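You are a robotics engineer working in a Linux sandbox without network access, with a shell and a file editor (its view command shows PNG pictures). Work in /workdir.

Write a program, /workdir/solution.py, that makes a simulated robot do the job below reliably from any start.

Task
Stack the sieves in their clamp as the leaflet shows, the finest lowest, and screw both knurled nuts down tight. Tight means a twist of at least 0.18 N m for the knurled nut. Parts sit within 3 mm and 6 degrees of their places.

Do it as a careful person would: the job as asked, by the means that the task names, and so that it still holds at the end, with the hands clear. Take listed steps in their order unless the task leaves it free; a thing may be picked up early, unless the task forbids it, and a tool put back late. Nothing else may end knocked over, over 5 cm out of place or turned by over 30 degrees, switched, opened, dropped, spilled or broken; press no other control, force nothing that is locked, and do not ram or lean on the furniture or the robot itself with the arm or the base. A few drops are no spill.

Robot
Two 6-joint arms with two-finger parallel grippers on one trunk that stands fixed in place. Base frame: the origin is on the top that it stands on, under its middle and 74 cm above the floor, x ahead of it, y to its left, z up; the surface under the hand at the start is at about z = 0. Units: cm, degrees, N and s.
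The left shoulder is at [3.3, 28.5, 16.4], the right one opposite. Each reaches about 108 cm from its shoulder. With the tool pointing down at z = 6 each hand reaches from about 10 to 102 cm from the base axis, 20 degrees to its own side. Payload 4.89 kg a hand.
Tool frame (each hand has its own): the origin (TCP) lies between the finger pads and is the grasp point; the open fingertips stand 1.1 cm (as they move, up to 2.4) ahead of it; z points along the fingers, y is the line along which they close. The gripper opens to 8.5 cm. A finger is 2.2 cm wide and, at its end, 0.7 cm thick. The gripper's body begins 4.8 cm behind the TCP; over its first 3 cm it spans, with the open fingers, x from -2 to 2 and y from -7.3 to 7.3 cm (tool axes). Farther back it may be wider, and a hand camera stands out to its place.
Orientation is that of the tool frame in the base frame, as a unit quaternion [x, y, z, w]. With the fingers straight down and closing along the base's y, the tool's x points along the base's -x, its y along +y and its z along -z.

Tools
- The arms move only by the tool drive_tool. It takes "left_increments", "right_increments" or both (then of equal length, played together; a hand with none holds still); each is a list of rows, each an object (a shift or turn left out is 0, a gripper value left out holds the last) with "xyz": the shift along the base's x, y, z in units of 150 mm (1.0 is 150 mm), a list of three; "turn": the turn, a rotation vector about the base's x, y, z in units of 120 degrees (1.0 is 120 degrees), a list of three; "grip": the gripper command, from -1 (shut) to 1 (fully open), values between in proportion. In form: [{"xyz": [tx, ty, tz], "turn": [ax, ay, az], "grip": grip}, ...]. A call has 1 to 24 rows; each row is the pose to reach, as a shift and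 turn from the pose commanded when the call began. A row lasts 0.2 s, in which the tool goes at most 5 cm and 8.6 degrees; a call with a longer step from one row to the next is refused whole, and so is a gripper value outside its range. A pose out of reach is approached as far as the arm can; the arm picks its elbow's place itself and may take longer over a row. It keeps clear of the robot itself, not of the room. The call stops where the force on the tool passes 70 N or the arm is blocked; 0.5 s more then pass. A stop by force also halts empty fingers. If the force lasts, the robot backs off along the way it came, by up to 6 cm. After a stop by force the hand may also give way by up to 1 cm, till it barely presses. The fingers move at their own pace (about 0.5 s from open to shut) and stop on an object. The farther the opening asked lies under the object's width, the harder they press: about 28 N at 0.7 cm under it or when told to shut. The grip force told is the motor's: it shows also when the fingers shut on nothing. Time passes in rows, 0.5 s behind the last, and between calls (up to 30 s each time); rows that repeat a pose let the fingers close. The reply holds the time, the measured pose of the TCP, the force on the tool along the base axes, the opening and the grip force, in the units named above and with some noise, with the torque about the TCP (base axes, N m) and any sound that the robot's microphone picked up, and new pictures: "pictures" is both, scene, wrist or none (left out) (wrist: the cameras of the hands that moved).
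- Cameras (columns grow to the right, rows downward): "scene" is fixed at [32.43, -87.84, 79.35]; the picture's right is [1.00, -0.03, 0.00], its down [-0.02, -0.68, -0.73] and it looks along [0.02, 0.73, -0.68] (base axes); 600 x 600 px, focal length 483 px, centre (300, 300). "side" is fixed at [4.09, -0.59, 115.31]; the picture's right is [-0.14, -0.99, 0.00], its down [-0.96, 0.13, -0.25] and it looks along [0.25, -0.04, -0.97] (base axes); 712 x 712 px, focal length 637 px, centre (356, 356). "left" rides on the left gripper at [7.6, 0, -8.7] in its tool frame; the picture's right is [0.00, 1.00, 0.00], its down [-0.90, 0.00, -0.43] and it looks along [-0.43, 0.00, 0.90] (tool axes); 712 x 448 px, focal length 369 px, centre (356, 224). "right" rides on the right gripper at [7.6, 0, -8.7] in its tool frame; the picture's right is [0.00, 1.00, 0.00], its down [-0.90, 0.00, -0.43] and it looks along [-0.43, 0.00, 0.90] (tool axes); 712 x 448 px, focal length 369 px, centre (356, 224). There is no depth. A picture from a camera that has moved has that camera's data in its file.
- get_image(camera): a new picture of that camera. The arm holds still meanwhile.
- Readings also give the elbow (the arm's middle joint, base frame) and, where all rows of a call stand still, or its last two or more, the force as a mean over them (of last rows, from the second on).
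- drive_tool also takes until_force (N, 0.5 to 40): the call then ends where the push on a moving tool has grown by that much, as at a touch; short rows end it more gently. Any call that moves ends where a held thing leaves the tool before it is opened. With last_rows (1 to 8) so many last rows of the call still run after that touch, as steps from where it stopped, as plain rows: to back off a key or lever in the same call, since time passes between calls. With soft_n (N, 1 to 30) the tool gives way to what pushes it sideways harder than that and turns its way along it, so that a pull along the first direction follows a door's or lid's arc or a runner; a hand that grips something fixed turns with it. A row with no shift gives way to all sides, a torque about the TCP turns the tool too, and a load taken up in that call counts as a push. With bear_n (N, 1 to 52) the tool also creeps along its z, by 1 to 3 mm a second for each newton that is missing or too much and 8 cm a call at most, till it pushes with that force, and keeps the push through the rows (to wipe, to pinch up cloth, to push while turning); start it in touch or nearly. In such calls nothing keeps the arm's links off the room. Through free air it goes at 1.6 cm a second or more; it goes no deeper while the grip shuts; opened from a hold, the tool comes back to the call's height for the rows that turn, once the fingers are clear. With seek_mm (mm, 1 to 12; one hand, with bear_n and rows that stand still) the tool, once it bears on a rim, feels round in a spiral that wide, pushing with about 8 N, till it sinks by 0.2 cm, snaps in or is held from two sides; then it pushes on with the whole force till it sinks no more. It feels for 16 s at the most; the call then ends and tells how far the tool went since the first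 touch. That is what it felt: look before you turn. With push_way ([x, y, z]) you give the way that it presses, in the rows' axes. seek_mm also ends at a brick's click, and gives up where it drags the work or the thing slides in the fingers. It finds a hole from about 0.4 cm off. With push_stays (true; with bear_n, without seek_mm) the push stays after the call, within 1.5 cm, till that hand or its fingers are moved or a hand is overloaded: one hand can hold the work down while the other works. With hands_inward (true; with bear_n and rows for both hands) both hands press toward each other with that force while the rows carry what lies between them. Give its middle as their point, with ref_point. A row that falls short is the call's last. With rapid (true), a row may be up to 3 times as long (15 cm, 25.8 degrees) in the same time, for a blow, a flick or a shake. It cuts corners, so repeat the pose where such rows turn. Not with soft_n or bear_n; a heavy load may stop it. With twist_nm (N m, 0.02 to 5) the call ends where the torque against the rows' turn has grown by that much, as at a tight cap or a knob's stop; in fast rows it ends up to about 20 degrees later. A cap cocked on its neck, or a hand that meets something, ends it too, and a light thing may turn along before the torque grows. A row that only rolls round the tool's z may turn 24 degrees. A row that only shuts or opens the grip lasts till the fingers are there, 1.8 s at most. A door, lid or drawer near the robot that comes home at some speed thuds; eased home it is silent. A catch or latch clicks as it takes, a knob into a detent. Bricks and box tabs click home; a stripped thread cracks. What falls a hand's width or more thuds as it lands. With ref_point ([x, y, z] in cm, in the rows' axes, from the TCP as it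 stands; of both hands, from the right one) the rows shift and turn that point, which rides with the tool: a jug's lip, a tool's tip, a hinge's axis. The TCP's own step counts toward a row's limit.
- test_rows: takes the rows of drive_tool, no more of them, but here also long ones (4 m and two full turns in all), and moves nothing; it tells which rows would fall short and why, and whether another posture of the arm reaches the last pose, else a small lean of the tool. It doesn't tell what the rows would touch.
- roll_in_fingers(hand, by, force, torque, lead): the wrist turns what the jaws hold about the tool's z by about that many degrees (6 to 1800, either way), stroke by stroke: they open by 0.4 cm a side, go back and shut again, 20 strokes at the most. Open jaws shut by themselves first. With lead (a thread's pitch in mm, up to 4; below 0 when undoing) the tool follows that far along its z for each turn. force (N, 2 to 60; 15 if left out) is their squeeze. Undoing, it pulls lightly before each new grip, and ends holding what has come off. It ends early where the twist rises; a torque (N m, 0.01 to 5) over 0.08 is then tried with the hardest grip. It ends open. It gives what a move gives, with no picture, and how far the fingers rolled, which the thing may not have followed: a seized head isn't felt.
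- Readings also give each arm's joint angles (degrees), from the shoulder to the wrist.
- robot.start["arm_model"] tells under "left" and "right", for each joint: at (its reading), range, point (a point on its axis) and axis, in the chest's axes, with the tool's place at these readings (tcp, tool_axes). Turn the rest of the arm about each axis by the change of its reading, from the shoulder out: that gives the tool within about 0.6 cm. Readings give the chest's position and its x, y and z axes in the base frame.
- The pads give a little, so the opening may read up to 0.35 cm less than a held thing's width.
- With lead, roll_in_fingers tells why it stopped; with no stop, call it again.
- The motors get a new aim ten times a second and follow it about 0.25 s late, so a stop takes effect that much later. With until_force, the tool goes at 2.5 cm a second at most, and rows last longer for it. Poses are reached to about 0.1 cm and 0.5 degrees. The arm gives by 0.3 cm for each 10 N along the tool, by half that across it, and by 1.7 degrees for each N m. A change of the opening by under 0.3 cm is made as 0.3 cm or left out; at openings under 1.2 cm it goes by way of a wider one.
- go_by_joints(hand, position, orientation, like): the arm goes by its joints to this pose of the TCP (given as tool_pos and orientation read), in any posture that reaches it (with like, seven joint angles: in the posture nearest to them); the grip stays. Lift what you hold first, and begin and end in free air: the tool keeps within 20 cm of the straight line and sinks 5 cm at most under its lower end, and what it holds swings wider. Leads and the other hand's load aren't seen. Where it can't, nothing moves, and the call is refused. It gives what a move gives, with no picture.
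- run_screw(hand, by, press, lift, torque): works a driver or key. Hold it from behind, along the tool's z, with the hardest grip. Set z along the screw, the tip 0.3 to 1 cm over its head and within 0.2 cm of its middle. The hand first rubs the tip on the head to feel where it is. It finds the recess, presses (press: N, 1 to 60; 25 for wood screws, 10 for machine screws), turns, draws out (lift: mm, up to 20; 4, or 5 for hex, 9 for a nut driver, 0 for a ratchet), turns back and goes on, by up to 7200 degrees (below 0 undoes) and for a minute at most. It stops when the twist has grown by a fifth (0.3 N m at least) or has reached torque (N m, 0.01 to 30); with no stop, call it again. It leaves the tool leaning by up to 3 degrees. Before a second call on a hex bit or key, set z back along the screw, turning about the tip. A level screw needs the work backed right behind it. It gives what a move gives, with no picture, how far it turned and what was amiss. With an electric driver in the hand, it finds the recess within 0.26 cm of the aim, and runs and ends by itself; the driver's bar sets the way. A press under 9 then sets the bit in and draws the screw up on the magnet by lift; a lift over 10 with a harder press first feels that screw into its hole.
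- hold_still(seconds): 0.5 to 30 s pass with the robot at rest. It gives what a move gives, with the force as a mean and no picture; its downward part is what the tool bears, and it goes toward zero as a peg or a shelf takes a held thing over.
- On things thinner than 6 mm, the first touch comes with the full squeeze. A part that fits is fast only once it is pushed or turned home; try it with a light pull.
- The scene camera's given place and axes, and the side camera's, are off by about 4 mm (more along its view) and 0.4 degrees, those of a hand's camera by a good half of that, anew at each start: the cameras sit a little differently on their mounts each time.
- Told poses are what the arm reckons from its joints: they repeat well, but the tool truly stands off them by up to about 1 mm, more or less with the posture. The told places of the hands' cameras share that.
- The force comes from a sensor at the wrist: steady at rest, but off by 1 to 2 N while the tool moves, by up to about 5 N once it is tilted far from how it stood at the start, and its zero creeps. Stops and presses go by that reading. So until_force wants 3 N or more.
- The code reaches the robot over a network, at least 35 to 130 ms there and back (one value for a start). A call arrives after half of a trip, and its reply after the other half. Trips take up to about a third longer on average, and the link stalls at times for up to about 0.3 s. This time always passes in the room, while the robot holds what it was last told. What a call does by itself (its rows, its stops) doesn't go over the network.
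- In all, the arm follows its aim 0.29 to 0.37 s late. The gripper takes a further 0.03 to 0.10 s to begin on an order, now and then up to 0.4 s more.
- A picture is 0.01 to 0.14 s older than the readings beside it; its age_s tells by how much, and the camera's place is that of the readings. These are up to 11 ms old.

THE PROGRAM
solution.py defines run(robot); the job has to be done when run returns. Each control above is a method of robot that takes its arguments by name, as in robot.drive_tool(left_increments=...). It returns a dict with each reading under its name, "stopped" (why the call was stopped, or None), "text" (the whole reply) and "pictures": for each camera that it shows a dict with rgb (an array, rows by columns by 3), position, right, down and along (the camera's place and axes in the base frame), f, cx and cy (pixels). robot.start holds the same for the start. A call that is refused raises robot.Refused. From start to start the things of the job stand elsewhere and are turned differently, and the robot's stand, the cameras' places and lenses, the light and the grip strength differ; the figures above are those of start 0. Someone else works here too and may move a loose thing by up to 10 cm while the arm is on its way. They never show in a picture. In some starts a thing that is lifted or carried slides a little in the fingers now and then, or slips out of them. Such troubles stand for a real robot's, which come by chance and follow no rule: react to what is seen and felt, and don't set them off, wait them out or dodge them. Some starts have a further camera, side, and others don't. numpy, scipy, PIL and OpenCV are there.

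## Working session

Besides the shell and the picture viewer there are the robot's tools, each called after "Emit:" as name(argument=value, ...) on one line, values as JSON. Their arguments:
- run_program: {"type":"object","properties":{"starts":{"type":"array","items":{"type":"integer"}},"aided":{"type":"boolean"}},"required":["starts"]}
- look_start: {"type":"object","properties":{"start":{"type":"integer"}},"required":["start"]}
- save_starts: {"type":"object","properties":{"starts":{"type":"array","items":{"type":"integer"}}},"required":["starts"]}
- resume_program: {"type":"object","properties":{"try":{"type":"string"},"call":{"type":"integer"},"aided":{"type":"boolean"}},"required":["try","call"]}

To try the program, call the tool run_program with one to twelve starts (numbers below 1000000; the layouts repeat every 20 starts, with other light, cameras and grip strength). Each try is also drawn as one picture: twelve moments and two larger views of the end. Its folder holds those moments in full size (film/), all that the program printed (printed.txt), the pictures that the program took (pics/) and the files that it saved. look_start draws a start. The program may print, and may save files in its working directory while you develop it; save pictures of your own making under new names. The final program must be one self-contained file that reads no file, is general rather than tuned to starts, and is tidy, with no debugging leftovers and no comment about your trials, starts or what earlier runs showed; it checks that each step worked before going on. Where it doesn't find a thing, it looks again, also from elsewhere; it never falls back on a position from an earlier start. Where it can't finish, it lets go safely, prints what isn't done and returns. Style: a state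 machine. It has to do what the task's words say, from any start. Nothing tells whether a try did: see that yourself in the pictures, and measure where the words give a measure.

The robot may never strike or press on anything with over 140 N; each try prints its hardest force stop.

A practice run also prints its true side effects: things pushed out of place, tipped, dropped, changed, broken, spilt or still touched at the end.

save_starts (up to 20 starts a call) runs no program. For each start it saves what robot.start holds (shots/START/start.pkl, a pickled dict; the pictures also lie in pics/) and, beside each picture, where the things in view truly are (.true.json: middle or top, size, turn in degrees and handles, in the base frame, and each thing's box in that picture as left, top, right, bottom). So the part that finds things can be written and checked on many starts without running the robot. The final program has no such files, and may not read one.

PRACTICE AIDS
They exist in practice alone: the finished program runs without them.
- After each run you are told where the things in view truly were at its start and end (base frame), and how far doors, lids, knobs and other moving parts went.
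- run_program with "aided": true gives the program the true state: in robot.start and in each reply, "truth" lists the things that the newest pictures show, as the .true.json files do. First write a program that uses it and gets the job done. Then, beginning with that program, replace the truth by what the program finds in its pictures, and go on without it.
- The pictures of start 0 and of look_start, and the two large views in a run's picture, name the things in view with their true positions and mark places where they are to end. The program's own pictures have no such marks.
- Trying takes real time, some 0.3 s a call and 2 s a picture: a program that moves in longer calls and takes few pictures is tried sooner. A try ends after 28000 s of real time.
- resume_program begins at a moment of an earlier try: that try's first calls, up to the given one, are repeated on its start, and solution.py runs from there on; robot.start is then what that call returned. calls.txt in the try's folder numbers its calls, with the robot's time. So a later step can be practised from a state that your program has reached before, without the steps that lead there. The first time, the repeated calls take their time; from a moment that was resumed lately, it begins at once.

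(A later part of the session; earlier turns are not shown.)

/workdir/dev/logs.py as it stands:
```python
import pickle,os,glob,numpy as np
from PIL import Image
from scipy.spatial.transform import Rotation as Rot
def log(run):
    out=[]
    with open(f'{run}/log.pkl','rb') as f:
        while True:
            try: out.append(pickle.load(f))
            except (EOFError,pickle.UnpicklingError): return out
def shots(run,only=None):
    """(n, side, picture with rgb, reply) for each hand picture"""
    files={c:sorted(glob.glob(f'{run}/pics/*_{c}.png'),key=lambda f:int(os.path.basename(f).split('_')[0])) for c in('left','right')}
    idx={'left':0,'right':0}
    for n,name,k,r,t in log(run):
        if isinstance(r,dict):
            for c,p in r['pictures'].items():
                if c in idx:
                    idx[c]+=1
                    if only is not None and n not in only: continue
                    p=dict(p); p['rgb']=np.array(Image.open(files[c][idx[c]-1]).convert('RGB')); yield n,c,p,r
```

Emit:
run_program(starts=[40,41,42,45,46,47,48,49,50,51,52,53], aided=true)

```text
start 40: the program ran to its end; ended at 601 s after 291 calls; force stops 0; side effects: none; picture: runs/011_start40/film.png
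truly, at the start (base frame, cm): sieve clamp middle [27.6, -8.9, 11.9], turned -93.0 degrees; collecting pan middle [17.1, 2.0, 1.3], turned -95.0 degrees; purple sieve middle [33.7, -36.5, 1.3], turned -120.0 degrees; blue sieve middle [24.0, 28.6, 1.3], turned -85.0 degrees; teal sieve middle [18.3, -46.0, 1.3], turned -78.0 degrees; green sieve middle [24.6, 17.1, 1.3], turned -99.0 degrees; yellow sieve middle [18.8, -24.6, 1.3], turned -112.0 degrees; orange sieve middle [37.8, 15.5, 1.3], turned -101.0 degrees; red sieve middle [18.0, -33.9, 1.3], turned -55.0 degrees; sieve lid middle [16.0, 12.1, 1.2], turned -116.0 degrees; clamp bar middle [43.8, -0.3, 0.7], turned -116.0 degrees; thick washer middle [23.3, 7.5, 0.5], turned -118.0 degrees; thick washer middle [44.1, -22.0, 0.5], turned -81.0 degrees; knurled nut middle [38.4, -20.8, 0.8], turned 178.0 degrees; knurled nut middle [44.5, -32.1, 0.8], turned 159.0 degrees; leaflet middle [64.8, -13.4, 13.3], turned -91.0 degrees
truly, at the end (base frame, cm): sieve clamp middle [27.5, -8.9, 11.9], turned -93.0 degrees; collecting pan middle [27.5, -8.9, 3.2], turned -51.0 degrees; purple sieve middle [27.5, -8.9, 5.2], turned -89.0 degrees; blue sieve middle [27.5, -8.9, 7.2], turned -95.0 degrees; teal sieve middle [27.5, -8.9, 9.2], turned -95.0 degrees; green sieve middle [27.6, -8.9, 11.2], turned -94.0 degrees; yellow sieve middle [27.6, -8.9, 13.2], turned -92.0 degrees; orange sieve middle [27.5, -8.9, 15.2], turned -94.0 degrees; red sieve middle [27.5, -8.9, 17.2], turned -93.0 degrees; sieve lid middle [27.5, -8.9, 19.1], turned -165.0 degrees; clamp bar middle [27.5, -8.8, 21.1], turned -93.0 degrees; thick washer middle [27.9, -1.9, 22.3], turned -161.0 degrees; thick washer middle [27.1, -15.8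, 22.3], turned -88.0 degrees; knurled nut middle [27.9, -1.9, 24.4], turned -162.0 degrees; knurled nut middle [27.1, -15.8, 24.4], turned -172.0 degrees
done: the sieves are stacked and both nuts are tight
real 1142 s, sim 601 s, 291 calls

start 41: the program did not end by itself; ended at 131 s after 67 calls; force stops 0; side effects: none; picture: runs/011_start41/film.png
truly, at the start (base frame, cm): sieve clamp middle [26.7, 0.6, 11.9], turned -107.0 degrees; collecting pan middle [21.0, 15.9, 1.3], turned -81.0 degrees; purple sieve middle [37.1, -26.2, 1.3], turned -101.0 degrees; blue sieve middle [39.0, 37.0, 1.3], turned -108.0 degrees; teal sieve middle [14.1, -24.4, 1.3], turned -125.0 degrees; green sieve middle [24.2, 25.4, 1.3], turned -94.0 degrees; yellow sieve middle [27.0, -16.0, 1.3], turned -80.0 degrees; orange sieve middle [34.1, 23.2, 1.3], turned -83.0 degrees; red sieve middle [28.8, -26.3, 1.3], turned -81.0 degrees; sieve lid middle [15.4, 27.1, 1.2], turned -56.0 degrees; clamp bar middle [41.7, 12.1, 0.7], turned -84.0 degrees; thick washer middle [27.7, 17.8, 0.5], turned -87.0 degrees; thick washer middle [38.7, -12.4, 0.5], turned -70.0 degrees; knurled nut middle [40.9, -18.9, 0.8], turned 156.0 degrees; knurled nut middle [47.7, -17.8, 0.8], turned 170.0 degrees; leaflet middle [59.4, 7.9, 13.3], turned -79.0 degrees
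truly, at the end (base frame, cm): sieve clamp middle [26.7, 0.6, 11.9], turned -107.0 degrees; collecting pan middle [26.6, 0.6, 3.2], turned -127.0 degrees; purple sieve middle [26.6, 0.6, 5.2], turned -106.0 degrees; blue sieve middle [38.0, 36.2, 1.3], turned -109.0 degrees; teal sieve middle [14.1, -24.4, 1.3], turned -125.0 degrees; green sieve middle [24.2, 25.4, 1.3], turned -94.0 degrees; yellow sieve middle [27.0, -16.0, 1.3], turned -80.0 degrees; orange sieve middle [34.1, 23.2, 1.3], turned -83.0 degrees; red sieve middle [28.8, -26.3, 1.3], turned -81.0 degrees; sieve lid middle [15.4, 27.1, 1.2], turned -56.0 degrees; clamp bar middle [41.7, 12.1, 0.7], turned -84.0 degrees; thick washer middle [27.7, 17.8, 0.5], turned -87.0 degrees; thick washer middle [38.7, -12.4, 0.5], turned -70.0 degrees; knurled nut middle [40.9, -18.9, 0.8], turned 156.0 degrees; knurled nut middle [47.7, -17.8, 0.8], turned 170.0 degrees; leaflet middle [59.4, 7.9, 13.3], turned -79.0 degrees
setback: the left arm was stopped: stopped in row 3 (left hand): the held thing left the tool; the commanded pose is now the measured one

start 42: the program ran to its end; ended at 629 s after 281 calls; force stops 0; side effects: none; picture: runs/011_start42/film.png
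truly, at the start (base frame, cm): sieve clamp middle [24.6, -9.7, 11.9], turned -115.0 degrees; collecting pan middle [18.1, 6.9, 1.3], turned -89.0 degrees; purple sieve middle [44.3, -26.2, 1.3], turned -140.0 degrees; blue sieve middle [42.4, 17.6, 1.3], turned -99.0 degrees; teal sieve middle [37.9, -41.0, 1.3], turned -88.0 degrees; green sieve middle [19.4, 15.8, 1.3], turned -72.0 degrees; yellow sieve middle [18.3, -26.0, 1.3], turned -94.0 degrees; orange sieve middle [30.9, 14.8, 1.3], turned -99.0 degrees; red sieve middle [25.5, -35.8, 1.3], turned -64.0 degrees; sieve lid middle [20.1, 27.9, 1.2], turned -87.0 degrees; clamp bar middle [43.3, -3.3, 0.7], turned -125.0 degrees; thick washer middle [28.3, 5.3, 0.5], turned -82.0 degrees; thick washer middle [28.8, -27.4, 0.5], turned -101.0 degrees; knurled nut middle [42.7, -18.6, 0.8], turned 141.0 degrees; knurled nut middle [46.1, -36.8, 0.8], turned -168.0 degrees; leaflet middle [62.8, -16.2, 13.3], turned -87.0 degrees
truly, at the end (base frame, cm): sieve clamp middle [24.0, -8.9, 11.9], turned -123.0 degrees; collecting pan middle [24.0, -8.9, 3.2], turned -123.0 degrees; purple sieve middle [24.0, -8.9, 5.2], turned -122.0 degrees; blue sieve middle [24.0, -8.9, 7.2], turned -123.0 degrees; teal sieve middle [24.0, -8.9, 9.2], turned -123.0 degrees; green sieve middle [24.0, -8.9, 11.2], turned -125.0 degrees; yellow sieve middle [24.0, -8.9, 13.2], turned -122.0 degrees; orange sieve middle [24.1, -8.9, 15.2], turned -124.0 degrees; red sieve middle [24.1, -8.9, 17.2], turned -124.0 degrees; sieve lid middle [24.1, -9.0, 19.1], turned -100.0 degrees; clamp bar middle [24.0, -8.9, 21.1], turned -123.0 degrees; thick washer middle [27.8, -3.0, 22.3], turned -101.0 degrees; thick washer middle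 [20.1, -14.7, 22.3], turned -66.0 degrees; knurled nut middle [27.8, -3.0, 24.4], turned 148.0 degrees; knurled nut middle [20.2, -14.8, 24.4], turned -159.0 degrees
done: the sieves are stacked and both nuts are tight
real 1187 s, sim 629 s, 281 calls

start 45: the program ran to its end; ended at 612 s after 279 calls; force stops 0; side effects: none; picture: runs/011_start45/film.png
truly, at the start (base frame, cm): sieve clamp middle [28.4, -1.4, 11.9], turned -94.0 degrees; collecting pan middle [14.7, 15.3, 1.3], turned -110.0 degrees; purple sieve middle [33.3, -29.9, 1.3], turned -89.0 degrees; blue sieve middle [34.8, 35.0, 1.3], turned -113.0 degrees; teal sieve middle [24.4, -35.1, 1.3], turned -69.0 degrees; green sieve middle [24.7, 29.0, 1.3], turned -80.0 degrees; yellow sieve middle [15.3, -16.4, 1.3], turned -76.0 degrees; orange sieve middle [33.2, 25.7, 1.3], turned -70.0 degrees; red sieve middle [16.0, -24.4, 1.3], turned -87.0 degrees; sieve lid middle [14.7, 24.3, 1.2], turned -79.0 degrees; clamp bar middle [39.6, 12.3, 0.7], turned -90.0 degrees; thick washer middle [26.0, 17.3, 0.5], turned -102.0 degrees; thick washer middle [30.7, -18.8, 0.5], turned -55.0 degrees; knurled nut middle [37.8, -9.2, 0.8], turned -179.0 degrees; knurled nut middle [49.7, -17.2, 0.8], turned 179.0 degrees; leaflet middle [58.9, 9.9, 13.3], turned -80.0 degrees
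truly, at the end (base frame, cm): sieve clamp middle [28.4, -1.4, 11.9], turned -94.0 degrees; collecting pan middle [28.4, -1.3, 3.2], turned -136.0 degrees; purple sieve middle [28.5, -1.4, 5.2], turned -93.0 degrees; blue sieve middle [28.5, -1.4, 7.2], turned -93.0 degrees; teal sieve middle [28.5, -1.4, 9.2], turned -93.0 degrees; green sieve middle [28.5, -1.4, 11.2], turned -93.0 degrees; yellow sieve middle [28.5, -1.4, 13.2], turned -93.0 degrees; orange sieve middle [28.5, -1.4, 15.2], turned -95.0 degrees; red sieve middle [28.5, -1.4, 17.2], turned -92.0 degrees; sieve lid middle [28.6, -1.4, 19.1], turned -62.0 degrees; clamp bar middle [28.4, -1.4, 21.1], turned -94.0 degrees; thick washer middle [28.9, 5.6, 22.3], turned -146.0 degrees; thick washer middle [27.8, -8.3, 22.3], turned -15.0 degrees; knurled nut middle [28.9, 5.6, 24.4], turned -166.0 degrees; knurled nut middle [27.9, -8.3, 24.4], turned -145.0 degrees
done: the sieves are stacked and both nuts are tight
real 1221 s, sim 612 s, 279 calls

start 46: the program ran to its end; ended at 124 s after 60 calls; force stops 0; side effects: none; picture: runs/011_start46/film.png
truly, at the start (base frame, cm): sieve clamp middle [26.8, -10.8, 11.9], turned -96.0 degrees; collecting pan middle [19.3, 5.8, 1.3], turned -118.0 degrees; purple sieve middle [41.3, -35.8, 1.3], turned -140.0 degrees; blue sieve middle [39.2, 27.3, 1.3], turned -102.0 degrees; teal sieve middle [31.0, -48.7, 1.3], turned -92.0 degrees; green sieve middle [23.6, 15.0, 1.3], turned -99.0 degrees; yellow sieve middle [12.0, -17.1, 1.3], turned -51.0 degrees; orange sieve middle [33.8, 12.2, 1.3], turned -100.0 degrees; red sieve middle [13.9, -27.9, 1.3], turned -75.0 degrees; sieve lid middle [14.0, 20.2, 1.2], turned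 -96.0 degrees; clamp bar middle [42.5, 6.8, 0.7], turned -76.0 degrees; thick washer middle [38.2, -7.6, 0.5], turned -123.0 degrees; thick washer middle [28.6, -26.7, 0.5], turned -123.0 degrees; knurled nut middle [42.4, -20.5, 0.8], turned 159.0 degrees; knurled nut middle [48.3, -27.0, 0.8], turned 163.0 degrees; leaflet middle [60.7, 0.1, 13.3], turned -86.0 degrees
truly, at the end (base frame, cm): sieve clamp middle [26.8, -10.8, 11.9], turned -96.0 degrees; collecting pan middle [26.7, -10.7, 3.2], turned -118.0 degrees; purple sieve middle [41.3, -35.8, 1.3], turned -140.0 degrees; blue sieve middle [39.2, 27.3, 1.3], turned -102.0 degrees; teal sieve middle [31.0, -48.7, 1.3], turned -92.0 degrees; green sieve middle [23.6, 15.0, 1.3], turned -99.0 degrees; yellow sieve middle [12.0, -17.1, 1.3], turned -51.0 degrees; orange sieve middle [33.8, 12.2, 1.3], turned -100.0 degrees; red sieve middle [13.9, -27.9, 1.3], turned -75.0 degrees; sieve lid middle [14.0, 20.2, 1.2], turned -96.0 degrees; clamp bar middle [42.5, 6.8, 0.7], turned -76.0 degrees; thick washer middle [38.2, -7.6, 0.5], turned -123.0 degrees; thick washer middle [28.6, -26.7, 0.5], turned -123.0 degrees; knurled nut middle [42.4, -20.5, 0.8], turned 159.0 degrees; knurled nut middle [48.3, -27.0, 0.8], turned 163.0 degrees; leaflet middle [60.7, 0.1, 13.3], turned -86.0 degrees
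setback: the right hand fell short of its pose
setback: the pan lies out of reach
setback: the pan lies out of reach
setback: the pan lies out of reach
setback: the pan lies out of reach
setback: the pan lies out of reach
setback: the pan lies out of reach
setback: the pan lies out of reach
setback: the pan lies out of reach
setback: the pan lies out of reach
setback: the pan lies out of reach
setback: the pan lies out of reach
setback: the pan lies out of reach
stopped: the pan lies out of reach; not done: pan, purple, blue, teal, green, yellow, orange, red, lid, bar, washer, washer, nut, nut
real 251 s, sim 123 s, 60 calls

start 47: the simulator could not run this start; take another

start 48: the program ran to its end; ended at 685 s after 293 calls; force stops 0; side effects: none; picture: runs/011_start48/film.png
truly, at the start (base frame, cm): sieve clamp middle [31.0, -20.5, 11.9], turned -96.0 degrees; collecting pan middle [12.8, -8.9, 1.3], turned -61.0 degrees; purple sieve middle [34.2, -44.4, 1.3], turned -103.0 degrees; blue sieve middle [33.0, 17.2, 1.3], turned -107.0 degrees; teal sieve middle [19.5, -54.9, 1.3], turned -123.0 degrees; green sieve middle [22.5, 5.8, 1.3], turned -108.0 degrees; yellow sieve middle [11.8, -30.6, 1.3], turned -99.0 degrees; orange sieve middle [32.7, 5.4, 1.3], turned -51.0 degrees; red sieve middle [19.3, -42.4, 1.3], turned -92.0 degrees; sieve lid middle [12.0, 10.1, 1.2], turned -107.0 degrees; clamp bar middle [42.9, 4.6, 0.7], turned -97.0 degrees; thick washer middle [45.5, -8.6, 0.5], turned -111.0 degrees; thick washer middle [21.4, -34.6, 0.5], turned -75.0 degrees; knurled nut middle [48.2, -36.0, 0.8], turned -161.0 degrees; knurled nut middle [43.5, -47.9, 0.8], turned -151.0 degrees; leaflet middle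 [61.9, -10.4, 13.3], turned -97.0 degrees
truly, at the end (base frame, cm): sieve clamp middle [31.0, -20.6, 11.9], turned -97.0 degrees; collecting pan middle [31.0, -20.6, 3.2], turned -48.0 degrees; purple sieve middle [31.0, -20.6, 5.2], turned -96.0 degrees; blue sieve middle [31.0, -20.6, 7.2], turned -95.0 degrees; teal sieve middle [31.0, -20.6, 9.2], turned -97.0 degrees; green sieve middle [31.0, -20.6, 11.2], turned -98.0 degrees; yellow sieve middle [31.0, -20.6, 13.2], turned -96.0 degrees; orange sieve middle [31.0, -20.6, 15.2], turned -98.0 degrees; red sieve middle [31.0, -20.6, 17.2], turned -96.0 degrees; sieve lid middle [31.0, -20.6, 19.1], turned -103.0 degrees; clamp bar middle [31.0, -20.6, 21.1], turned -96.0 degrees; thick washer middle [31.8, -13.6, 22.3], turned -162.0 degrees; thick washer middle [30.2, -27.5, 22.3], turned -23.0 degrees; knurled nut middle [31.8, -13.6, 24.4], turned -145.0 degrees; knurled nut middle [30.2, -27.5, 24.4], turned -147.0 degrees
setback: the pan does not go home
done: the sieves are stacked and both nuts are tight
real 1234 s, sim 684 s, 293 calls

start 49: the program ran to its end; ended at 557 s after 263 calls; force stops 0; side effects: none; picture: runs/011_start49/film.png
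truly, at the start (base frame, cm): sieve clamp middle [27.7, -10.0, 11.9], turned -106.0 degrees; collecting pan middle [24.9, 5.1, 1.3], turned -83.0 degrees; purple sieve middle [33.4, -32.6, 1.3], turned -96.0 degrees; blue sieve middle [30.2, 27.8, 1.3], turned -100.0 degrees; teal sieve middle [35.1, -41.9, 1.3], turned -95.0 degrees; green sieve middle [11.0, 6.8, 1.3], turned -126.0 degrees; yellow sieve middle [12.6, -17.8, 1.3], turned -95.0 degrees; orange sieve middle [22.8, 17.1, 1.3], turned -100.0 degrees; red sieve middle [18.2, -29.6, 1.3], turned -87.0 degrees; sieve lid middle [13.9, 18.9, 1.2], turned -106.0 degrees; clamp bar middle [44.2, 14.3, 0.7], turned -96.0 degrees; thick washer middle [45.3, -5.8, 0.5], turned -108.0 degrees; thick washer middle [26.2, -26.3, 0.5], turned -88.0 degrees; knurled nut middle [41.7, -25.1, 0.8], turned 167.0 degrees; knurled nut middle [43.1, -37.7, 0.8], turned -162.0 degrees; leaflet middle [61.6, -4.0, 13.3], turned -86.0 degrees
truly, at the end (base frame, cm): sieve clamp middle [27.8, -10.0, 11.9], turned -107.0 degrees; collecting pan middle [27.8, -10.0, 3.2], turned -110.0 degrees; purple sieve middle [27.9, -10.0, 5.2], turned -106.0 degrees; blue sieve middle [27.9, -10.0, 7.2], turned -109.0 degrees; teal sieve middle [27.8, -10.0, 9.2], turned -105.0 degrees; green sieve middle [27.8, -10.0, 11.2], turned -142.0 degrees; yellow sieve middle [27.8, -10.0, 13.2], turned -106.0 degrees; orange sieve middle [27.8, -10.0, 15.2], turned -107.0 degrees; red sieve middle [27.8, -10.0, 17.2], turned -106.0 degrees; sieve lid middle [27.8, -10.1, 19.1], turned -128.0 degrees; clamp bar middle [27.8, -10.0, 21.1], turned -107.0 degrees; thick washer middle [25.8, -16.7, 22.3], turned -80.0 degrees; thick washer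 middle [29.9, -3.4, 22.3], turned -43.0 degrees; knurled nut middle [29.9, -3.3, 24.4], turned 180.0 degrees; knurled nut middle [25.8, -16.7, 24.4], turned -159.0 degrees
done: the sieves are stacked and both nuts are tight
real 1137 s, sim 557 s, 263 calls

start 50: the simulator could not run this start; take another

start 51: the program ran to its end; ended at 449 s after 212 calls; force stops 0; side effects: none; picture: runs/011_start51/film.png
truly, at the start (base frame, cm): sieve clamp middle [25.9, 1.1, 11.9], turned -107.0 degrees; collecting pan middle [21.9, 17.7, 1.3], turned -89.0 degrees; purple sieve middle [39.9, -24.8, 1.3], turned -130.0 degrees; blue sieve middle [32.4, 35.5, 1.3], turned -106.0 degrees; teal sieve middle [14.7, -27.0, 1.3], turned -80.0 degrees; green sieve middle [12.4, 16.5, 1.3], turned -108.0 degrees; yellow sieve middle [23.8, -15.8, 1.3], turned -63.0 degrees; orange sieve middle [34.2, 24.8, 1.3], turned -76.0 degrees; red sieve middle [23.7, -28.6, 1.3], turned -55.0 degrees; sieve lid middle [11.2, 25.7, 1.2], turned -59.0 degrees; clamp bar middle [45.3, 21.7, 0.7], turned -82.0 degrees; thick washer middle [38.5, 4.9, 0.5], turned -69.0 degrees; thick washer middle [43.7, -11.5, 0.5], turned -71.0 degrees; knurled nut middle [38.6, -13.9, 0.8], turned 159.0 degrees; knurled nut middle [47.2, -22.8, 0.8], turned 163.0 degrees; leaflet middle [61.2, 10.5, 13.3], turned -89.0 degrees
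truly, at the end (base frame, cm): sieve clamp middle [25.9, 1.1, 11.9], turned -107.0 degrees; collecting pan middle [25.9, 1.1, 3.2], turned -141.0 degrees; purple sieve middle [25.9, 1.0, 5.2], turned -106.0 degrees; blue sieve middle [25.9, 1.1, 7.2], turned -108.0 degrees; teal sieve middle [26.0, 1.1, 9.2], turned -106.0 degrees; green sieve middle [26.0, 1.1, 11.2], turned -109.0 degrees; yellow sieve middle [23.8, -15.8, 1.3], turned -63.0 degrees; orange sieve middle [34.2, 24.8, 1.3], turned -76.0 degrees; red sieve middle [23.7, -28.6, 1.3], turned -55.0 degrees; sieve lid middle [11.2, 25.7, 1.2], turned -59.0 degrees; clamp bar middle [45.3, 21.7, 0.7], turned -82.0 degrees; thick washer middle [38.5, 4.9, 0.5], turned -69.0 degrees; thick washer middle [43.7, -11.5, 0.5], turned -71.0 degrees; knurled nut middle [38.6, -13.9, 0.8], turned 159.0 degrees; knurled nut middle [47.2, -22.8, 0.8], turned 163.0 degrees
setback: the left arm was stopped: stopped in row 8 (left hand): the held thing left the tool; the commanded pose is now the measured one
setback: no green is in view
setback: no green is in view
setback: no green is in view
setback: the green lies out of reach
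setback: the green lies out of reach
setback: the green lies out of reach
setback: the green lies out of reach
setback: the green lies out of reach
setback: the green lies out of reach
setback: the green lies out of reach
setback: the green lies out of reach
setback: the green lies out of reach
stopped: the green lies out of reach; not done: green, yellow, orange, red, lid, bar, washer, washer, nut, nut
real 947 s, sim 449 s, 212 calls

start 52: the program ran to its end; ended at 592 s after 276 calls; force stops 0; side effects: none; picture: runs/011_start52/film.png
truly, at the start (base frame, cm): sieve clamp middle [26.0, 0.1, 11.9], turned -89.0 degrees; collecting pan middle [15.5, 16.2, 1.3], turned -110.0 degrees; purple sieve middle [34.7, -25.2, 1.3], turned -142.0 degrees; blue sieve middle [35.5, 35.0, 1.3], turned -83.0 degrees; teal sieve middle [29.0, -35.4, 1.3], turned -100.0 degrees; green sieve middle [24.6, 24.7, 1.3], turned -95.0 degrees; yellow sieve middle [13.9, -15.6, 1.3], turned -65.0 degrees; orange sieve middle [34.6, 24.8, 1.3], turned -102.0 degrees; red sieve middle [21.5, -24.9, 1.3], turned -82.0 degrees; sieve lid middle [18.1, 34.4, 1.2], turned -100.0 degrees; clamp bar middle [42.1, 19.2, 0.7], turned -85.0 degrees; thick washer middle [28.4, 13.2, 0.5], turned -85.0 degrees; thick washer middle [30.0, -15.1, 0.5], turned -108.0 degrees; knurled nut middle [37.6, -17.3, 0.8], turned 172.0 degrees; knurled nut middle [43.0, -17.4, 0.8], turned 151.0 degrees; leaflet middle [61.7, -6.0, 13.3], turned -79.0 degrees
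truly, at the end (base frame, cm): sieve clamp middle [26.0, 0.1, 11.9], turned -89.0 degrees; collecting pan middle [26.0, 0.0, 3.2], turned -154.0 degrees; purple sieve middle [26.0, 0.0, 5.2], turned -88.0 degrees; blue sieve middle [26.0, 0.1, 7.2], turned -90.0 degrees; teal sieve middle [26.0, 0.1, 9.2], turned -90.0 degrees; green sieve middle [26.0, 0.0, 11.2], turned -90.0 degrees; yellow sieve middle [26.0, 0.1, 13.2], turned -88.0 degrees; orange sieve middle [26.0, 0.0, 15.2], turned -89.0 degrees; red sieve middle [26.0, 0.0, 17.2], turned -89.0 degrees; sieve lid middle [26.1, 0.0, 19.1], turned -109.0 degrees; clamp bar middle [26.0, 0.0, 21.1], turned -89.0 degrees; thick washer middle [25.9, 7.0, 22.3], turned -69.0 degrees; thick washer middle [26.1, -7.0, 22.3], turned -67.0 degrees; knurled nut middle [25.9, 7.1, 24.4], turned -176.0 degrees; knurled nut middle [26.1, -6.9, 24.4], turned -167.0 degrees
done: the sieves are stacked and both nuts are tight
real 1163 s, sim 592 s, 276 calls

start 53: the program ran to its end; ended at 1236 s after 613 calls; force stops 0; side effects: none; picture: runs/011_start53/film.png
truly, at the start (base frame, cm): sieve clamp middle [23.9, -10.5, 11.9], turned -93.0 degrees; collecting pan middle [17.5, 6.4, 1.3], turned -71.0 degrees; purple sieve middle [47.1, -26.9, 1.3], turned -128.0 degrees; blue sieve middle [28.7, 28.5, 1.3], turned -105.0 degrees; teal sieve middle [31.5, -48.4, 1.3], turned -74.0 degrees; green sieve middle [24.1, 19.4, 1.3], turned -92.0 degrees; yellow sieve middle [26.5, -25.9, 1.3], turned -61.0 degrees; orange sieve middle [34.7, 18.0, 1.3], turned -62.0 degrees; red sieve middle [32.7, -39.3, 1.3], turned -69.0 degrees; sieve lid middle [13.5, 21.3, 1.2], turned -68.0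 degrees; clamp bar middle [39.3, -1.1, 0.7], turned -87.0 degrees; thick washer middle [46.1, -7.3, 0.5], turned -81.0 degrees; thick washer middle [40.6, -19.4, 0.5], turned -100.0 degrees; knurled nut middle [35.9, -20.4, 0.8], turned 153.0 degrees; knurled nut middle [45.8, -34.8, 0.8], turned -174.0 degrees; leaflet middle [63.9, -8.9, 13.3], turned -93.0 degrees
truly, at the end (base frame, cm): sieve clamp middle [23.7, -10.7, 11.9], turned -92.0 degrees; collecting pan middle [23.7, -10.7, 3.2], turned -108.0 degrees; purple sieve middle [23.7, -10.7, 5.2], turned -90.0 degrees; blue sieve middle [23.6, -10.7, 7.2], turned -93.0 degrees; teal sieve middle [23.6, -10.7, 9.2], turned -93.0 degrees; green sieve middle [23.6, -10.7, 11.2], turned -93.0 degrees; yellow sieve middle [23.6, -10.7, 13.2], turned -93.0 degrees; orange sieve middle [23.6, -10.7, 15.2], turned -92.0 degrees; red sieve middle [23.7, -10.7, 17.2], turned -91.0 degrees; sieve lid middle [23.7, -10.7, 19.1], turned -89.0 degrees; clamp bar middle [24.1, -10.7, 23.7], turned -94.0 degrees; thick washer middle [46.1, -7.3, 0.5], turned -81.0 degrees; thick washer middle [40.6, -19.4, 0.5], turned -100.0 degrees; knurled nut middle [35.9, -20.4, 0.8], turned 153.0 degrees; knurled nut middle [45.8, -34.8, 0.8], turned -174.0 degrees; leaflet middle [63.9, -8.9, 13.3], turned -93.0 degrees
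setback: the clamp does not show where it should
setback: the clamp does not show where it should
setback: the clamp does not show where it should
setback: the clamp does not show where it should
setback: the bar does not go home
setback: the right arm was stopped: stopped in row 3 (right hand): the held thing left the tool; the commanded pose is now the measured one
setback: no bar is in view
setback: no bar is in view
setback: no bar is in view
setback: no bar is in view
setback: no bar is in view
setback: no bar is in view
setback: no bar is in view
setback: no bar is in view
setback: no bar is in view
setback: no bar is in view
setback: no bar is in view
stopped: no bar is in view; not done: bar, washer, washer, nut, nut
real 1660 s, sim 1235 s, 613 calls
```

```bash
cd /workdir; dmesg 2>/dev/null | tail -3; ls runs/011_start47 runs/011_start41 | head -20; tail -4 runs/011_start41/trace.txt; python dev/t_slide.py runs/011_start{40,41,42,45,46,48,49,51,52,53}; for s in 40 41 42 45 46 48 49 51 52 53; do echo == $s; grep -E "SEARCH|seek|test:|check_hold True" runs/011_start$s/trace.txt | cut -c1-130 | head -12; done
```

```text
runs/011_start41:
calls.txt
film
film.png
log.pkl
pics
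printed.txt
solution.py
states.pkl
trace.txt

runs/011_start47:
log.pkl
pics
printed.txt
solution.py
states.pkl
trace.txt
[54 112s]    stop: stopped in row 3 (left hand): the held thing left the tool; the commanded pose is now the 
[54 112s] SETBACK the left arm was stopped: stopped in row 3 (left hand): the held thing left the tool; the commanded pose is now the measured one
[54 112s] RECOVER blue 
[57 117s] SURVEY blue 
runs/011_start40
runs/011_start41
runs/011_start42
runs/011_start45
runs/011_start46
runs/011_start48
   20 pan carry [-0.12  0.01  0.41] 1 [5.6, 5.6, 2.6] 20.8
   28 pan set_aside [-0.08 -0.   -0.16] 1 [5.6, 5.6, 2.6] 20.9
   115 green carry [ 0.04 -0.05  0.44] 1 [5.6, 5.6, 2.6] 19.7
   130 yellow set_aside [-0.2   0.02  0.27] 3 [5.6, 5.6, 2.6] 20.9
runs/011_start49
runs/011_start51
   57 blue lower [-0.    0.06  0.58] 0 [5.6, 5.6, 2.6] 18.1
   110 green carry [0.02 0.01 0.3 ] 1 [5.6, 5.6, 2.6] 19.1
runs/011_start52
runs/011_start53
== 40
[41 82s]    seek ['the left tool went since the first touch: [0.01, 0.11, -0.03]']
[60 128s]    seek ['the right tool went since the first touch: [-0.06, -0.1, -0.36]']
== 41
[25 61s]    seek ['the left tool went since the first touch: [-0.07, 0.0, -0.01]']
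== 42
[25 52s]    seek ['the right tool went since the first touch: [0.09, -0.04, -0.05]']
[249 565s]    seek ['the right tool went since the first touch: [0.08, 0.05, 0.0]']
== 45
[25 56s]    seek ['the left tool went since the first touch: [0.16, -0.03, -0.39]']
[112 219s]    check_hold True [-0.11 -0.    3.07] tilt -0.2 f0.98 a 145.0 w 5.51
[213 479s]    seek ['the left tool went since the first touch: [0.12, -0.13, -0.04]']
[230 515s]    seek ['the right tool went since the first touch: [-0.06, -0.03, -1.9]']
== 46
[23 59s]    seek ['the right tool went since the first touch: [-0.04, 0.07, -0.4]']
== 48
[23 49s]    seek ['the right tool went since the first touch: [0.01, -0.06, -0.53]']
[43 88s]    seek ['the right tool went since the first touch: [-0.11, -0.03, 0.0]']
[115 236s]    check_hold True [-0.1  -0.01  3.53] tilt -1.2 f1.00 a 215.0 w 5.47
[130 274s]    check_hold True [-1.63  0.    2.82] tilt -43.9 f1.00 a None w 5.47
[214 513s]    seek ['the right tool went since the first touch: [0.0, 0.14, -3.43]']
== 49
[218 463s] SEARCH washer 
[231 495s]    seek ['the right tool went since the first touch: [0.13, -0.13, 0.01]']
== 51
[57 105s]    check_hold True [ 0.04 -0.    3.58] tilt -0.1 f0.95 a 215.0 w 5.47
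[110 216s]    check_hold True [-0.08  0.01  3.36] tilt -0.8 f1.00 a 215.0 w 5.47
== 52
[212 461s]    seek ['the left tool went since the first touch: [-0.1, -0.15, -0.01]']
== 53
[286 673s]    seek ['the right tool went since the first touch: [-0.07, -0.12, -0.19]']
[305 707s] SEARCH bar 
[441 939s] SEARCH bar 
[541 1111s] SEARCH bar 
```

```bash
cd /workdir; for s in 41 42 45 46 48; do echo == $s; grep -A14 -m1 "CARRY pan" runs/011_start$s/trace.txt | cut -c1-150; done; grep -A14  "CARRY purple" runs/011_start40/trace.txt | cut -c1-150;  grep -A12  "CARRY blue" runs/011_start40/trace.txt | cut -c1-150
```

```text
== 41
[20 34s] CARRY pan 
[22 38s]    check_hold False [ 0.05 -0.02  2.96] tilt 0.1 f0.89 a None w 5.51
[22 38s]    refit_clamp 0.13 [26.54  0.55 -0.  ] a-106.5 tilt0.2 v0.87 f0.87
[22 38s] LOWER pan 
[23 40s]    check_hold False [ 0.05 -0.01  2.96] tilt 0.1 f0.89 a None w 5.51
[23 40s]    refit_clamp 0.08 [26.61  0.62 -0.  ] a-106.4 tilt0.1 v0.33 f0.69
[24 43s]    feel True dz 0.90 F [-0.3, -0.4, -0.4]
[25 61s]    seek ['the left tool went since the first touch: [-0.07, 0.0, -0.01]']
[26 62s]    feel True dz 0.51 F [4.3, 3.4, 1.6]
[26 62s] RELEASE pan 
[29 67s]    release (array([-0.05,  0.08,  0.06]), np.float64(0.6958717414815315), np.float64(0.7839506172839507))
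[29 67s] APPROACH purple 
[33 74s] GRASP purple right pick [ 37.14 -26.25   2.99  32.     0.  ] place 0.0 28.635798375600643 part [ 37.14 -26.25   0.  ] 167.0
[34 77s]    feel False dz 0.03 F [0.1, -0.2, 0.0]
[37 81s] CARRY purple 
== 42
[18 31s] CARRY pan 
[20 34s]    check_hold False [-0.03  0.01  2.99] tilt 0.0 f0.68 a None w 5.56
[20 34s]    refit_clamp 1.21 [24.02 -8.73  0.  ] a-122.1 tilt0.3 v0.83 f0.90
[22 40s]    check_hold False [-0.03  0.01  2.99] tilt 0.0 f0.68 a None w 5.56
[22 40s]    refit_clamp 0.05 [24.  -8.7 -0. ] a-122.0 tilt0.2 v0.80 f0.90
[22 40s] LOWER pan 
[23 42s]    check_hold False [-0.03  0.    2.99] tilt 0.0 f0.68 a None w 5.56
[23 42s]    refit_clamp 0.05 [23.91 -8.79 -0.  ] a-122.1 tilt0.0 v0.34 f0.70
[24 45s]    feel True dz 0.94 F [-0.4, -0.6, -0.1]
[25 52s]    stop: stopped in row 2 (right hand): it sank and bears again, or is held from two sides; the com
[25 52s]    seek ['the right tool went since the first touch: [0.09, -0.04, -0.05]']
[26 53s]    feel True dz 0.47 F [-0.3, 0.3, 1.0]
[26 53s] RELEASE pan 
[29 58s]    release (array([ 0.11,  0.02, -0.1 ]), np.float64(0.4636143056153767), np.float64(0.654320987654321))
[29 58s] APPROACH purple 
== 45
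[20 34s] CARRY pan 
[22 37s]    check_hold False [-0.    0.    2.99] tilt 0.0 f0.69 a None w 5.59
[22 37s]    refit_clamp 0.08 [28.23 -1.25 -0.  ] a-94.4 tilt0.2 v0.84 f0.90
[22 37s] LOWER pan 
[23 40s]    check_hold False [-0.    0.    2.99] tilt 0.0 f0.69 a None w 5.59
[23 40s]    refit_clamp 0.04 [28.26 -1.27 -0.  ] a-94.3 tilt0.1 v0.33 f0.63
[24 42s]    feel True dz 0.89 F [1.7, 0.3, -0.8]
[25 56s]    stop: stopped in row 2 (left hand): it sank and bears again, or is held from two sides; the comm
[25 56s]    seek ['the left tool went since the first touch: [0.16, -0.03, -0.39]']
[26 56s]    feel False dz 0.11 F [0.0, 0.3, 2.1]
[26 56s] RELEASE pan 
[29 61s]    release (array([ 0.1 , -0.06, -0.18]), np.float64(0.08570130338833053), np.float64(0.7098765432098766))
[29 61s] APPROACH purple 
[33 68s] GRASP purple right pick [ 33.32 -29.87   2.99  35.     0.  ] place 0.0 30.68773403264079 part [ 33.32 -29.87   0.  ] 180.0
[34 72s]    feel False dz 0.00 F [0.1, 0.3, 0.5]
== 46
[18 32s] CARRY pan 
[20 35s]    check_hold False [-0.05  0.01  2.99] tilt 0.0 f0.67 a None w 5.59
[20 35s]    refit_clamp 0.10 [ 26.71 -10.75  -0.  ] a-96.5 tilt0.2 v0.84 f0.91
[20 35s] LOWER pan 
[21 38s]    check_hold False [-0.05  0.    2.99] tilt 0.0 f0.67 a None w 5.59
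[21 38s]    refit_clamp 0.11 [ 26.64 -10.81   0.  ] a-96.5 tilt0.1 v0.35 f0.57
[22 41s]    feel True dz 0.86 F [1.3, -0.8, -0.8]
[23 59s]    seek ['the right tool went since the first touch: [-0.04, 0.07, -0.4]']
[24 60s]    feel False dz 0.11 F [10.5, -3.6, 7.3]
[24 60s] RELEASE pan 
[26 64s] SETBACK the right hand fell short of its pose
[26 64s] RECOVER pan 
[28 67s] SURVEY pan 
[38 84s]    take_stock missing [] washer:2.40 washer:1.92 red:1.84 orange:1.81 yellow:1.80 nut:1.60 green:1.54 lid:1.52 purple:1.49 nut:1.34 bar:1.33 
[38 84s] APPROACH pan 
== 48
[18 32s] CARRY pan 
[20 35s]    check_hold False [ 0.04 -0.01  2.94] tilt -0.1 f0.68 a None w 5.47
[20 35s]    refit_clamp 0.05 [ 31.05 -20.56   0.  ] a-96.4 tilt0.2 v0.86 f0.89
[20 35s] LOWER pan 
[21 38s]    check_hold False [0.05 0.   2.94] tilt -0.1 f0.68 a None w 5.47
[21 38s]    refit_clamp 0.04 [ 30.96 -20.57  -0.  ] a-95.7 tilt0.0 v0.34 f0.58
[22 40s]    feel True dz 1.38 F [-1.2, -0.9, 0.0]
[23 49s]    stop: stopped in row 2 (right hand): it sank and bears again, or is held from two sides; the com
[23 49s]    seek ['the right tool went since the first touch: [0.01, -0.06, -0.53]']
[24 50s]    feel True dz 0.84 F [0.0, 0.0, -0.1]
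[24 50s] SETBACK the pan does not go home
[24 50s] RECOVER pan 
[26 53s] SET_ASIDE pan 
[28 56s]    check_hold False [ 0.05 -0.03  2.94] tilt -0.1 f0.68 a None w 5.47
[30 61s]    feel True dz 0.71 F [0.5, 0.0, 0.2]
[55 106s] CARRY purple 
[57 109s]    check_hold False [0.03 0.02 2.98] tilt -0.2 f0.99 a 145.0 w 5.48
[57 109s]    refit_clamp 0.11 [27.61 -8.94 -0.  ] a-93.2 tilt0.1 v0.79 f0.86
[57 109s] LOWER purple 
[58 112s]    check_hold False [0.02 0.02 2.98] tilt -0.2 f0.99 a 145.0 w 5.48
[58 112s]    refit_clamp 0.12 [27.45 -8.97  0.  ] a-93.2 tilt0.2 v0.43 f0.69
[59 115s]    feel True dz 0.86 F [0.0, -0.2, -0.9]
[60 128s]    stop: stopped in row 2 (right hand): it sank and bears again, or is held from two sides; the com
[60 128s]    seek ['the right tool went since the first touch: [-0.06, -0.1, -0.36]']
[61 129s]    feel False dz 0.15 F [-2.4, -1.0, 2.3]
[61 129s] RELEASE purple 
[64 134s]    release (array([0.12, 0.06, 0.04]), np.float64(0.30375630298074924), np.float64(0.9252336448598131))
[64 134s] APPROACH blue 
[68 142s] GRASP blue left pick [ 24.23  28.61   3.14   0.   -15.  ] place None None part [23.95 28.61  0.  ] None
[69 146s]    feel False dz 0.01 F [0.3, 0.2, -0.5]
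[84 170s] CARRY blue 
[86 174s]    check_hold False [-0.02 -0.03  3.04] tilt 0.1 f0.98 a 220.0 w 5.57
[86 174s]    refit_clamp 0.02 [27.45 -8.95  0.  ] a-93.2 tilt0.1 v0.80 f0.84
[86 174s] LOWER blue 
[87 177s]    check_hold False [ 0.   -0.01  3.04] tilt 0.1 f0.98 a 220.0 w 5.57
[87 177s]    refit_clamp 0.10 [27.44 -8.86 -0.  ] a-93.6 tilt0.1 v0.48 f0.71
[88 180s]    feel True dz 0.52 F [0.2, 0.0, 0.5]
[88 180s] RELEASE blue 
[91 185s]    release (array([ 0.05, -0.12,  0.  ]), np.float64(0.7842249428185687), np.float64(0.8785046728971962))
[91 185s] APPROACH teal 
[95 193s] GRASP teal right pick [ 18.98 -46.27   3.01 340.   -45.  ] place None None part [ 18.26 -46.     0.  ] None
[96 197s]    feel False dz -0.03 F [0.8, 0.2, -1.0]
[99 202s] SET_ASIDE teal 
```

```bash
cd /workdir; grep -B8 -A3 "held thing" runs/011_start51/trace.txt | head -16 | cut -c1-150; grep -A40 -m1 "CARRY bar" runs/011_start53/trace.txt | cut -c1-150 | grep -v -E "APPROACH|RECOVER"; grep -B10 -A12 -m1 "seek" runs/011_start53/trace.txt | cut -c1-150;  grep -E "green" runs/011_start49/trace.txt | cut -c1-150; grep -A3 "CARRY green" runs/011_start49/trace.txt;  python - <<'E'
exec(open('/workdir/dev/env.py').read())
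for n,name,k,r,t in log('runs/011_start46')[22:29]:
    rows=k.get('right_increments'); print(n,len(rows or []),rows and rows[-1],r['right_tool_pos'],r['right_wrist_force'],r['right_grip_width'],r['stopped'])
for n,name,k,r,t in log('runs/011_start51')[109:114]:
    if name!='test_rows': rows=k.get('left_increments'); print(n,len(rows or []),r['left_tool_pos'],r['left_grip_width'],r['text'][-200:])
E
```

```text
[100 197s]    feel True dz 0.38 F [0.1, -1.0, 0.9]
[102 200s] APPROACH green 
[104 203s] GRASP green left pick [ 38.03  16.05   2.99 -53.     0.  ] place 0.0 -51.27513175283784 part [38.03 16.05  0.  ] 162.0
[105 207s]    feel False dz 0.08 F [0.5, 0.3, 0.9]
[108 212s] CARRY green 
[110 216s]    check_hold True [-0.08  0.01  3.36] tilt -0.8 f1.00 a 215.0 w 5.47
[110 216s]    refit_clamp 0.03 [25.84  1.   -0.  ] a-106.9 tilt0.2 v0.81 f0.86
[110 216s] LOWER green 
[111 218s]    stop: stopped in row 8 (left hand): the held thing left the tool; the commanded pose is now the 
[111 218s] SETBACK the left arm was stopped: stopped in row 8 (left hand): the held thing left the tool; the commanded pose is now the measured one
[111 218s] RECOVER green 
[114 223s] SURVEY green 
[124 241s]    take_stock missing ['green'] washer:2.29 washer:2.21 nut:2.07 yellow:2.07 red:1.84 orange:1.47 bar:1.28 lid:1.11 nut:1.05
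[281 657s] CARRY bar 
[283 661s]    check_hold False [-0.03  0.05  2.68] tilt 0.1 f0.54 a 0.0 w 2.59
[283 661s]    refit_clamp 0.19 [ 24.   -10.64  -0.  ] a-93.8 tilt0.1 v0.35 f0.77
[283 661s] THREAD bar 
[285 665s]    feel True dz 3.72 F [-1.4, 0.1, -2.3]
[286 673s]    stop: stopped in row 2 (right hand): it sank and bears again, or is held from two sides; the com
[286 673s]    seek ['the right tool went since the first touch: [-0.07, -0.12, -0.19]']
[287 674s]    feel True dz 3.06 F [-2.0, 0.5, -0.2]
[287 674s] SETBACK the bar does not go home
[288 676s]    stop: stopped in row 3 (right hand): the held thing left the tool; the commanded pose is now the
[288 676s] SETBACK the right arm was stopped: stopped in row 3 (right hand): the held thing left the tool; the commanded pose is now the measured one
[291 680s] SURVEY bar 
[301 699s]    take_stock missing [] washer:2.28 washer:1.86 nut:1.57 nut:1.03 bar:0.22
[305 707s] SEARCH bar 
[307 711s] SURVEY bar 
[317 728s]    take_stock missing ['bar'] washer:2.33 washer:1.91 nut:1.54 nut:0.84
[319 731s]    take_stock missing ['bar'] washer:2.83 washer:2.39 nut:1.85 nut:1.05
[321 735s]    take_stock missing ['bar'] washer:2.83 washer:2.80 nut:2.11 nut:1.05
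[323 739s]    take_stock missing ['bar'] washer:3.31 washer:3.27 nut:2.41 nut:1.67
[325 743s]    take_stock missing ['bar'] washer:3.54 washer:3.31 nut:2.70 nut:1.67
[327 747s]    take_stock missing ['bar'] washer:3.54 washer:3.31 nut:2.70 nut:1.67
[329 750s]    take_stock missing ['bar'] washer:4.02 washer:3.81 nut:3.02 nut:1.67
[329 750s] SETBACK no bar is in view
[331 754s] SURVEY bar 
[341 770s]    take_stock missing ['bar'] washer:2.22 washer:2.21 nut:1.59 nut:0.89
[343 772s]    take_stock missing ['bar'] washer:2.72 washer:2.70 nut:1.89 nut:1.12
[345 776s]    take_stock missing ['bar'] washer:3.03 washer:2.72 nut:2.16 nut:1.12
[347 780s]    take_stock missing ['bar'] washer:3.52 washer:3.14 nut:2.45 nut:1.73
[349 784s]    take_stock missing ['bar'] washer:3.79 washer:3.14 nut:2.79 nut:1.73
[351 788s]    take_stock missing ['bar'] washer:3.79 washer:3.14 nut:2.79 nut:1.73
[353 791s]    take_stock missing ['bar'] washer:4.25 washer:3.63 nut:3.13 nut:1.73
[353 791s] SETBACK no bar is in view
[355 795s] SURVEY bar 
[365 810s]    take_stock missing ['bar'] washer:2.27 washer:1.94 nut:1.59 nut:0.90
[273 638s]    release (array([ 0.05, -0.04, -0.08]), np.float64(0.2919915396077167), np.float64(0.9166666666666666))
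[273 638s] APPROACH bar 
[277 648s] GRASP bar right pick [39.25 -1.12  2.69 93.44  0.  ] place 0.0 87.33092724538216 part [39.25 -1.12  0.  ] 93.43525526622184
[278 652s]    feel False dz -0.01 F [-0.6, 0.3, 0.0]
[281 657s] CARRY bar 
[283 661s]    check_hold False [-0.03  0.05  2.68] tilt 0.1 f0.54 a 0.0 w 2.59
[283 661s]    refit_clamp 0.19 [ 24.   -10.64  -0.  ] a-93.8 tilt0.1 v0.35 f0.77
[283 661s] THREAD bar 
[285 665s]    feel True dz 3.72 F [-1.4, 0.1, -2.3]
[286 673s]    stop: stopped in row 2 (right hand): it sank and bears again, or is held from two sides; the com
[286 673s]    seek ['the right tool went since the first touch: [-0.07, -0.12, -0.19]']
[287 674s]    feel True dz 3.06 F [-2.0, 0.5, -0.2]
[287 674s] SETBACK the bar does not go home
[287 674s] RECOVER bar 
[288 676s]    stop: stopped in row 3 (right hand): the held thing left the tool; the commanded pose is now the
[288 676s] SETBACK the right arm was stopped: stopped in row 3 (right hand): the held thing left the tool; the commanded pose is now the measured one
[288 676s] RECOVER bar 
[291 680s] SURVEY bar 
[301 699s]    take_stock missing [] washer:2.28 washer:1.86 nut:1.57 nut:1.03 bar:0.22
[301 699s] APPROACH bar 
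[305 707s] SEARCH bar 
[307 711s] SURVEY bar 
[317 728s]    take_stock missing ['bar'] washer:2.33 washer:1.91 nut:1.54 nut:0.84
[12 17s]    take_stock missing [] washer:2.42 yellow:1.98 washer:1.96 orange:1.80 nut:1.67 red:1.62 nut:1.59 purple:1.52 green:1.48 lid:1.47 blue:1.41
[68 123s] APPROACH green 
[72 131s] APPROACH green 
[74 133s] APPROACH green 
[76 135s] APPROACH green 
[78 136s] APPROACH green 
[80 138s] GRASP green left pick [ 11.     6.77   2.99 230.     0.  ] place 0.0 214.40613521720712 part [11.    6.77  0.  ] None
[84 145s] CARRY green 
[86 149s] LOWER green 
[88 154s] RELEASE green 
[84 145s] CARRY green 
[86 149s]    check_hold False [ 0.03 -0.01  2.98] tilt -0.2 f0.89 a None w 5.61
[86 149s]    refit_clamp 0.07 [27.65 -9.99 -0.  ] a-106.2 tilt0.1 v0.72 f0.88
[86 149s] LOWER green 
22 14 {'xyz': [-0.005541774860218378, -0.0013873504481647814, -0.1673312279486814], 'turn': [-0.0007800570965391217, -0.00047829339652039564, -0.0011074483102631843]} [26.67, -10.83, 5.25] [1.3, -0.8, -0.8] 5.59 stopped in row 12 (right hand): the force on the tool changed by as much as was asked; the commanded pose now lies on the row's line, as far along as the tool got
23 2 {'xyz': [0, 0, 0]} [26.65, -10.75, 4.5] [10.8, -5.4, 5.1] 5.56 None
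24 1 {'xyz': [0.0, 0.0, -0.007331227948681374], 'turn': [-0.00036391274069552426, -0.00024386676204960435, -9.88944763501748e-13]} [26.64, -10.75, 4.5] [10.5, -3.6, 7.3] 5.56 None
25 2 {'grip': 0.6470588235294117} [26.65, -10.76, 4.5] [0.0, -0.2, 0.4] 6.99 None
26 3 {'xyz': [0.0, 0.0, 0.23333333333333334], 'turn': [-0.000891917467104487, -0.0005977212545653609, -1.794546061736613e-11]} [26.22, -10.7, 7.65] [0.2, -0.3, -0.3] 6.99 None
27 7 {'xyz': [0.0, 0.0, 1.5166666666666666], 'turn': [-0.002804287533021893, -0.0018793029703342914, -1.7886443293045405e-10]} [26.2, -10.67, 30.41] [0.0, -0.1, -0.1] 6.99 None
28 0 None [26.21, -10.67, 30.41] [0.2, -0.3, -0.3] 6.99 None
110 13 [25.83, 1.04, 29.57] 5.47 
right_elbow: [-0.88, -35.99, 57.89]
left joints allow a turn about the tool's z of: [170.0, -180.0]
chest position: [-0.0, 0.01, 16.39]
chest axes: [[1.0, 0.0, 0.0], [0.0, 1.0, 0.0], [0.0, 0.0, 1.0]]
111 8 [25.84, 1.06, 15.26] 4.61 est position: [-0.0, 0.01, 16.39]
chest axes: [[1.0, 0.0, 0.0], [0.0, 1.0, 0.0], [0.0, 0.0, 1.0]]
stopped in row 8 (left hand): the held thing left the tool; the commanded pose is now the measured one
112 0 [25.84, 1.06, 15.27] 4.61 right_elbow: [-0.88, -35.99, 57.89]
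right joints allow a turn about the tool's z of: [210.0, -130.0]
chest position: [-0.0, 0.01, 16.39]
chest axes: [[1.0, 0.0, 0.0], [0.0, 1.0, 0.0], [0.0, 0.0, 1.0]]
113 2 [25.84, 1.06, 15.26] 7.01 
right_elbow: [-0.88, -35.99, 57.89]
left joints allow a turn about the tool's z of: [170.0, -180.0]
chest position: [-0.0, 0.01, 16.39]
chest axes: [[1.0, 0.0, 0.0], [0.0, 1.0, 0.0], [0.0, 0.0, 1.0]]
```

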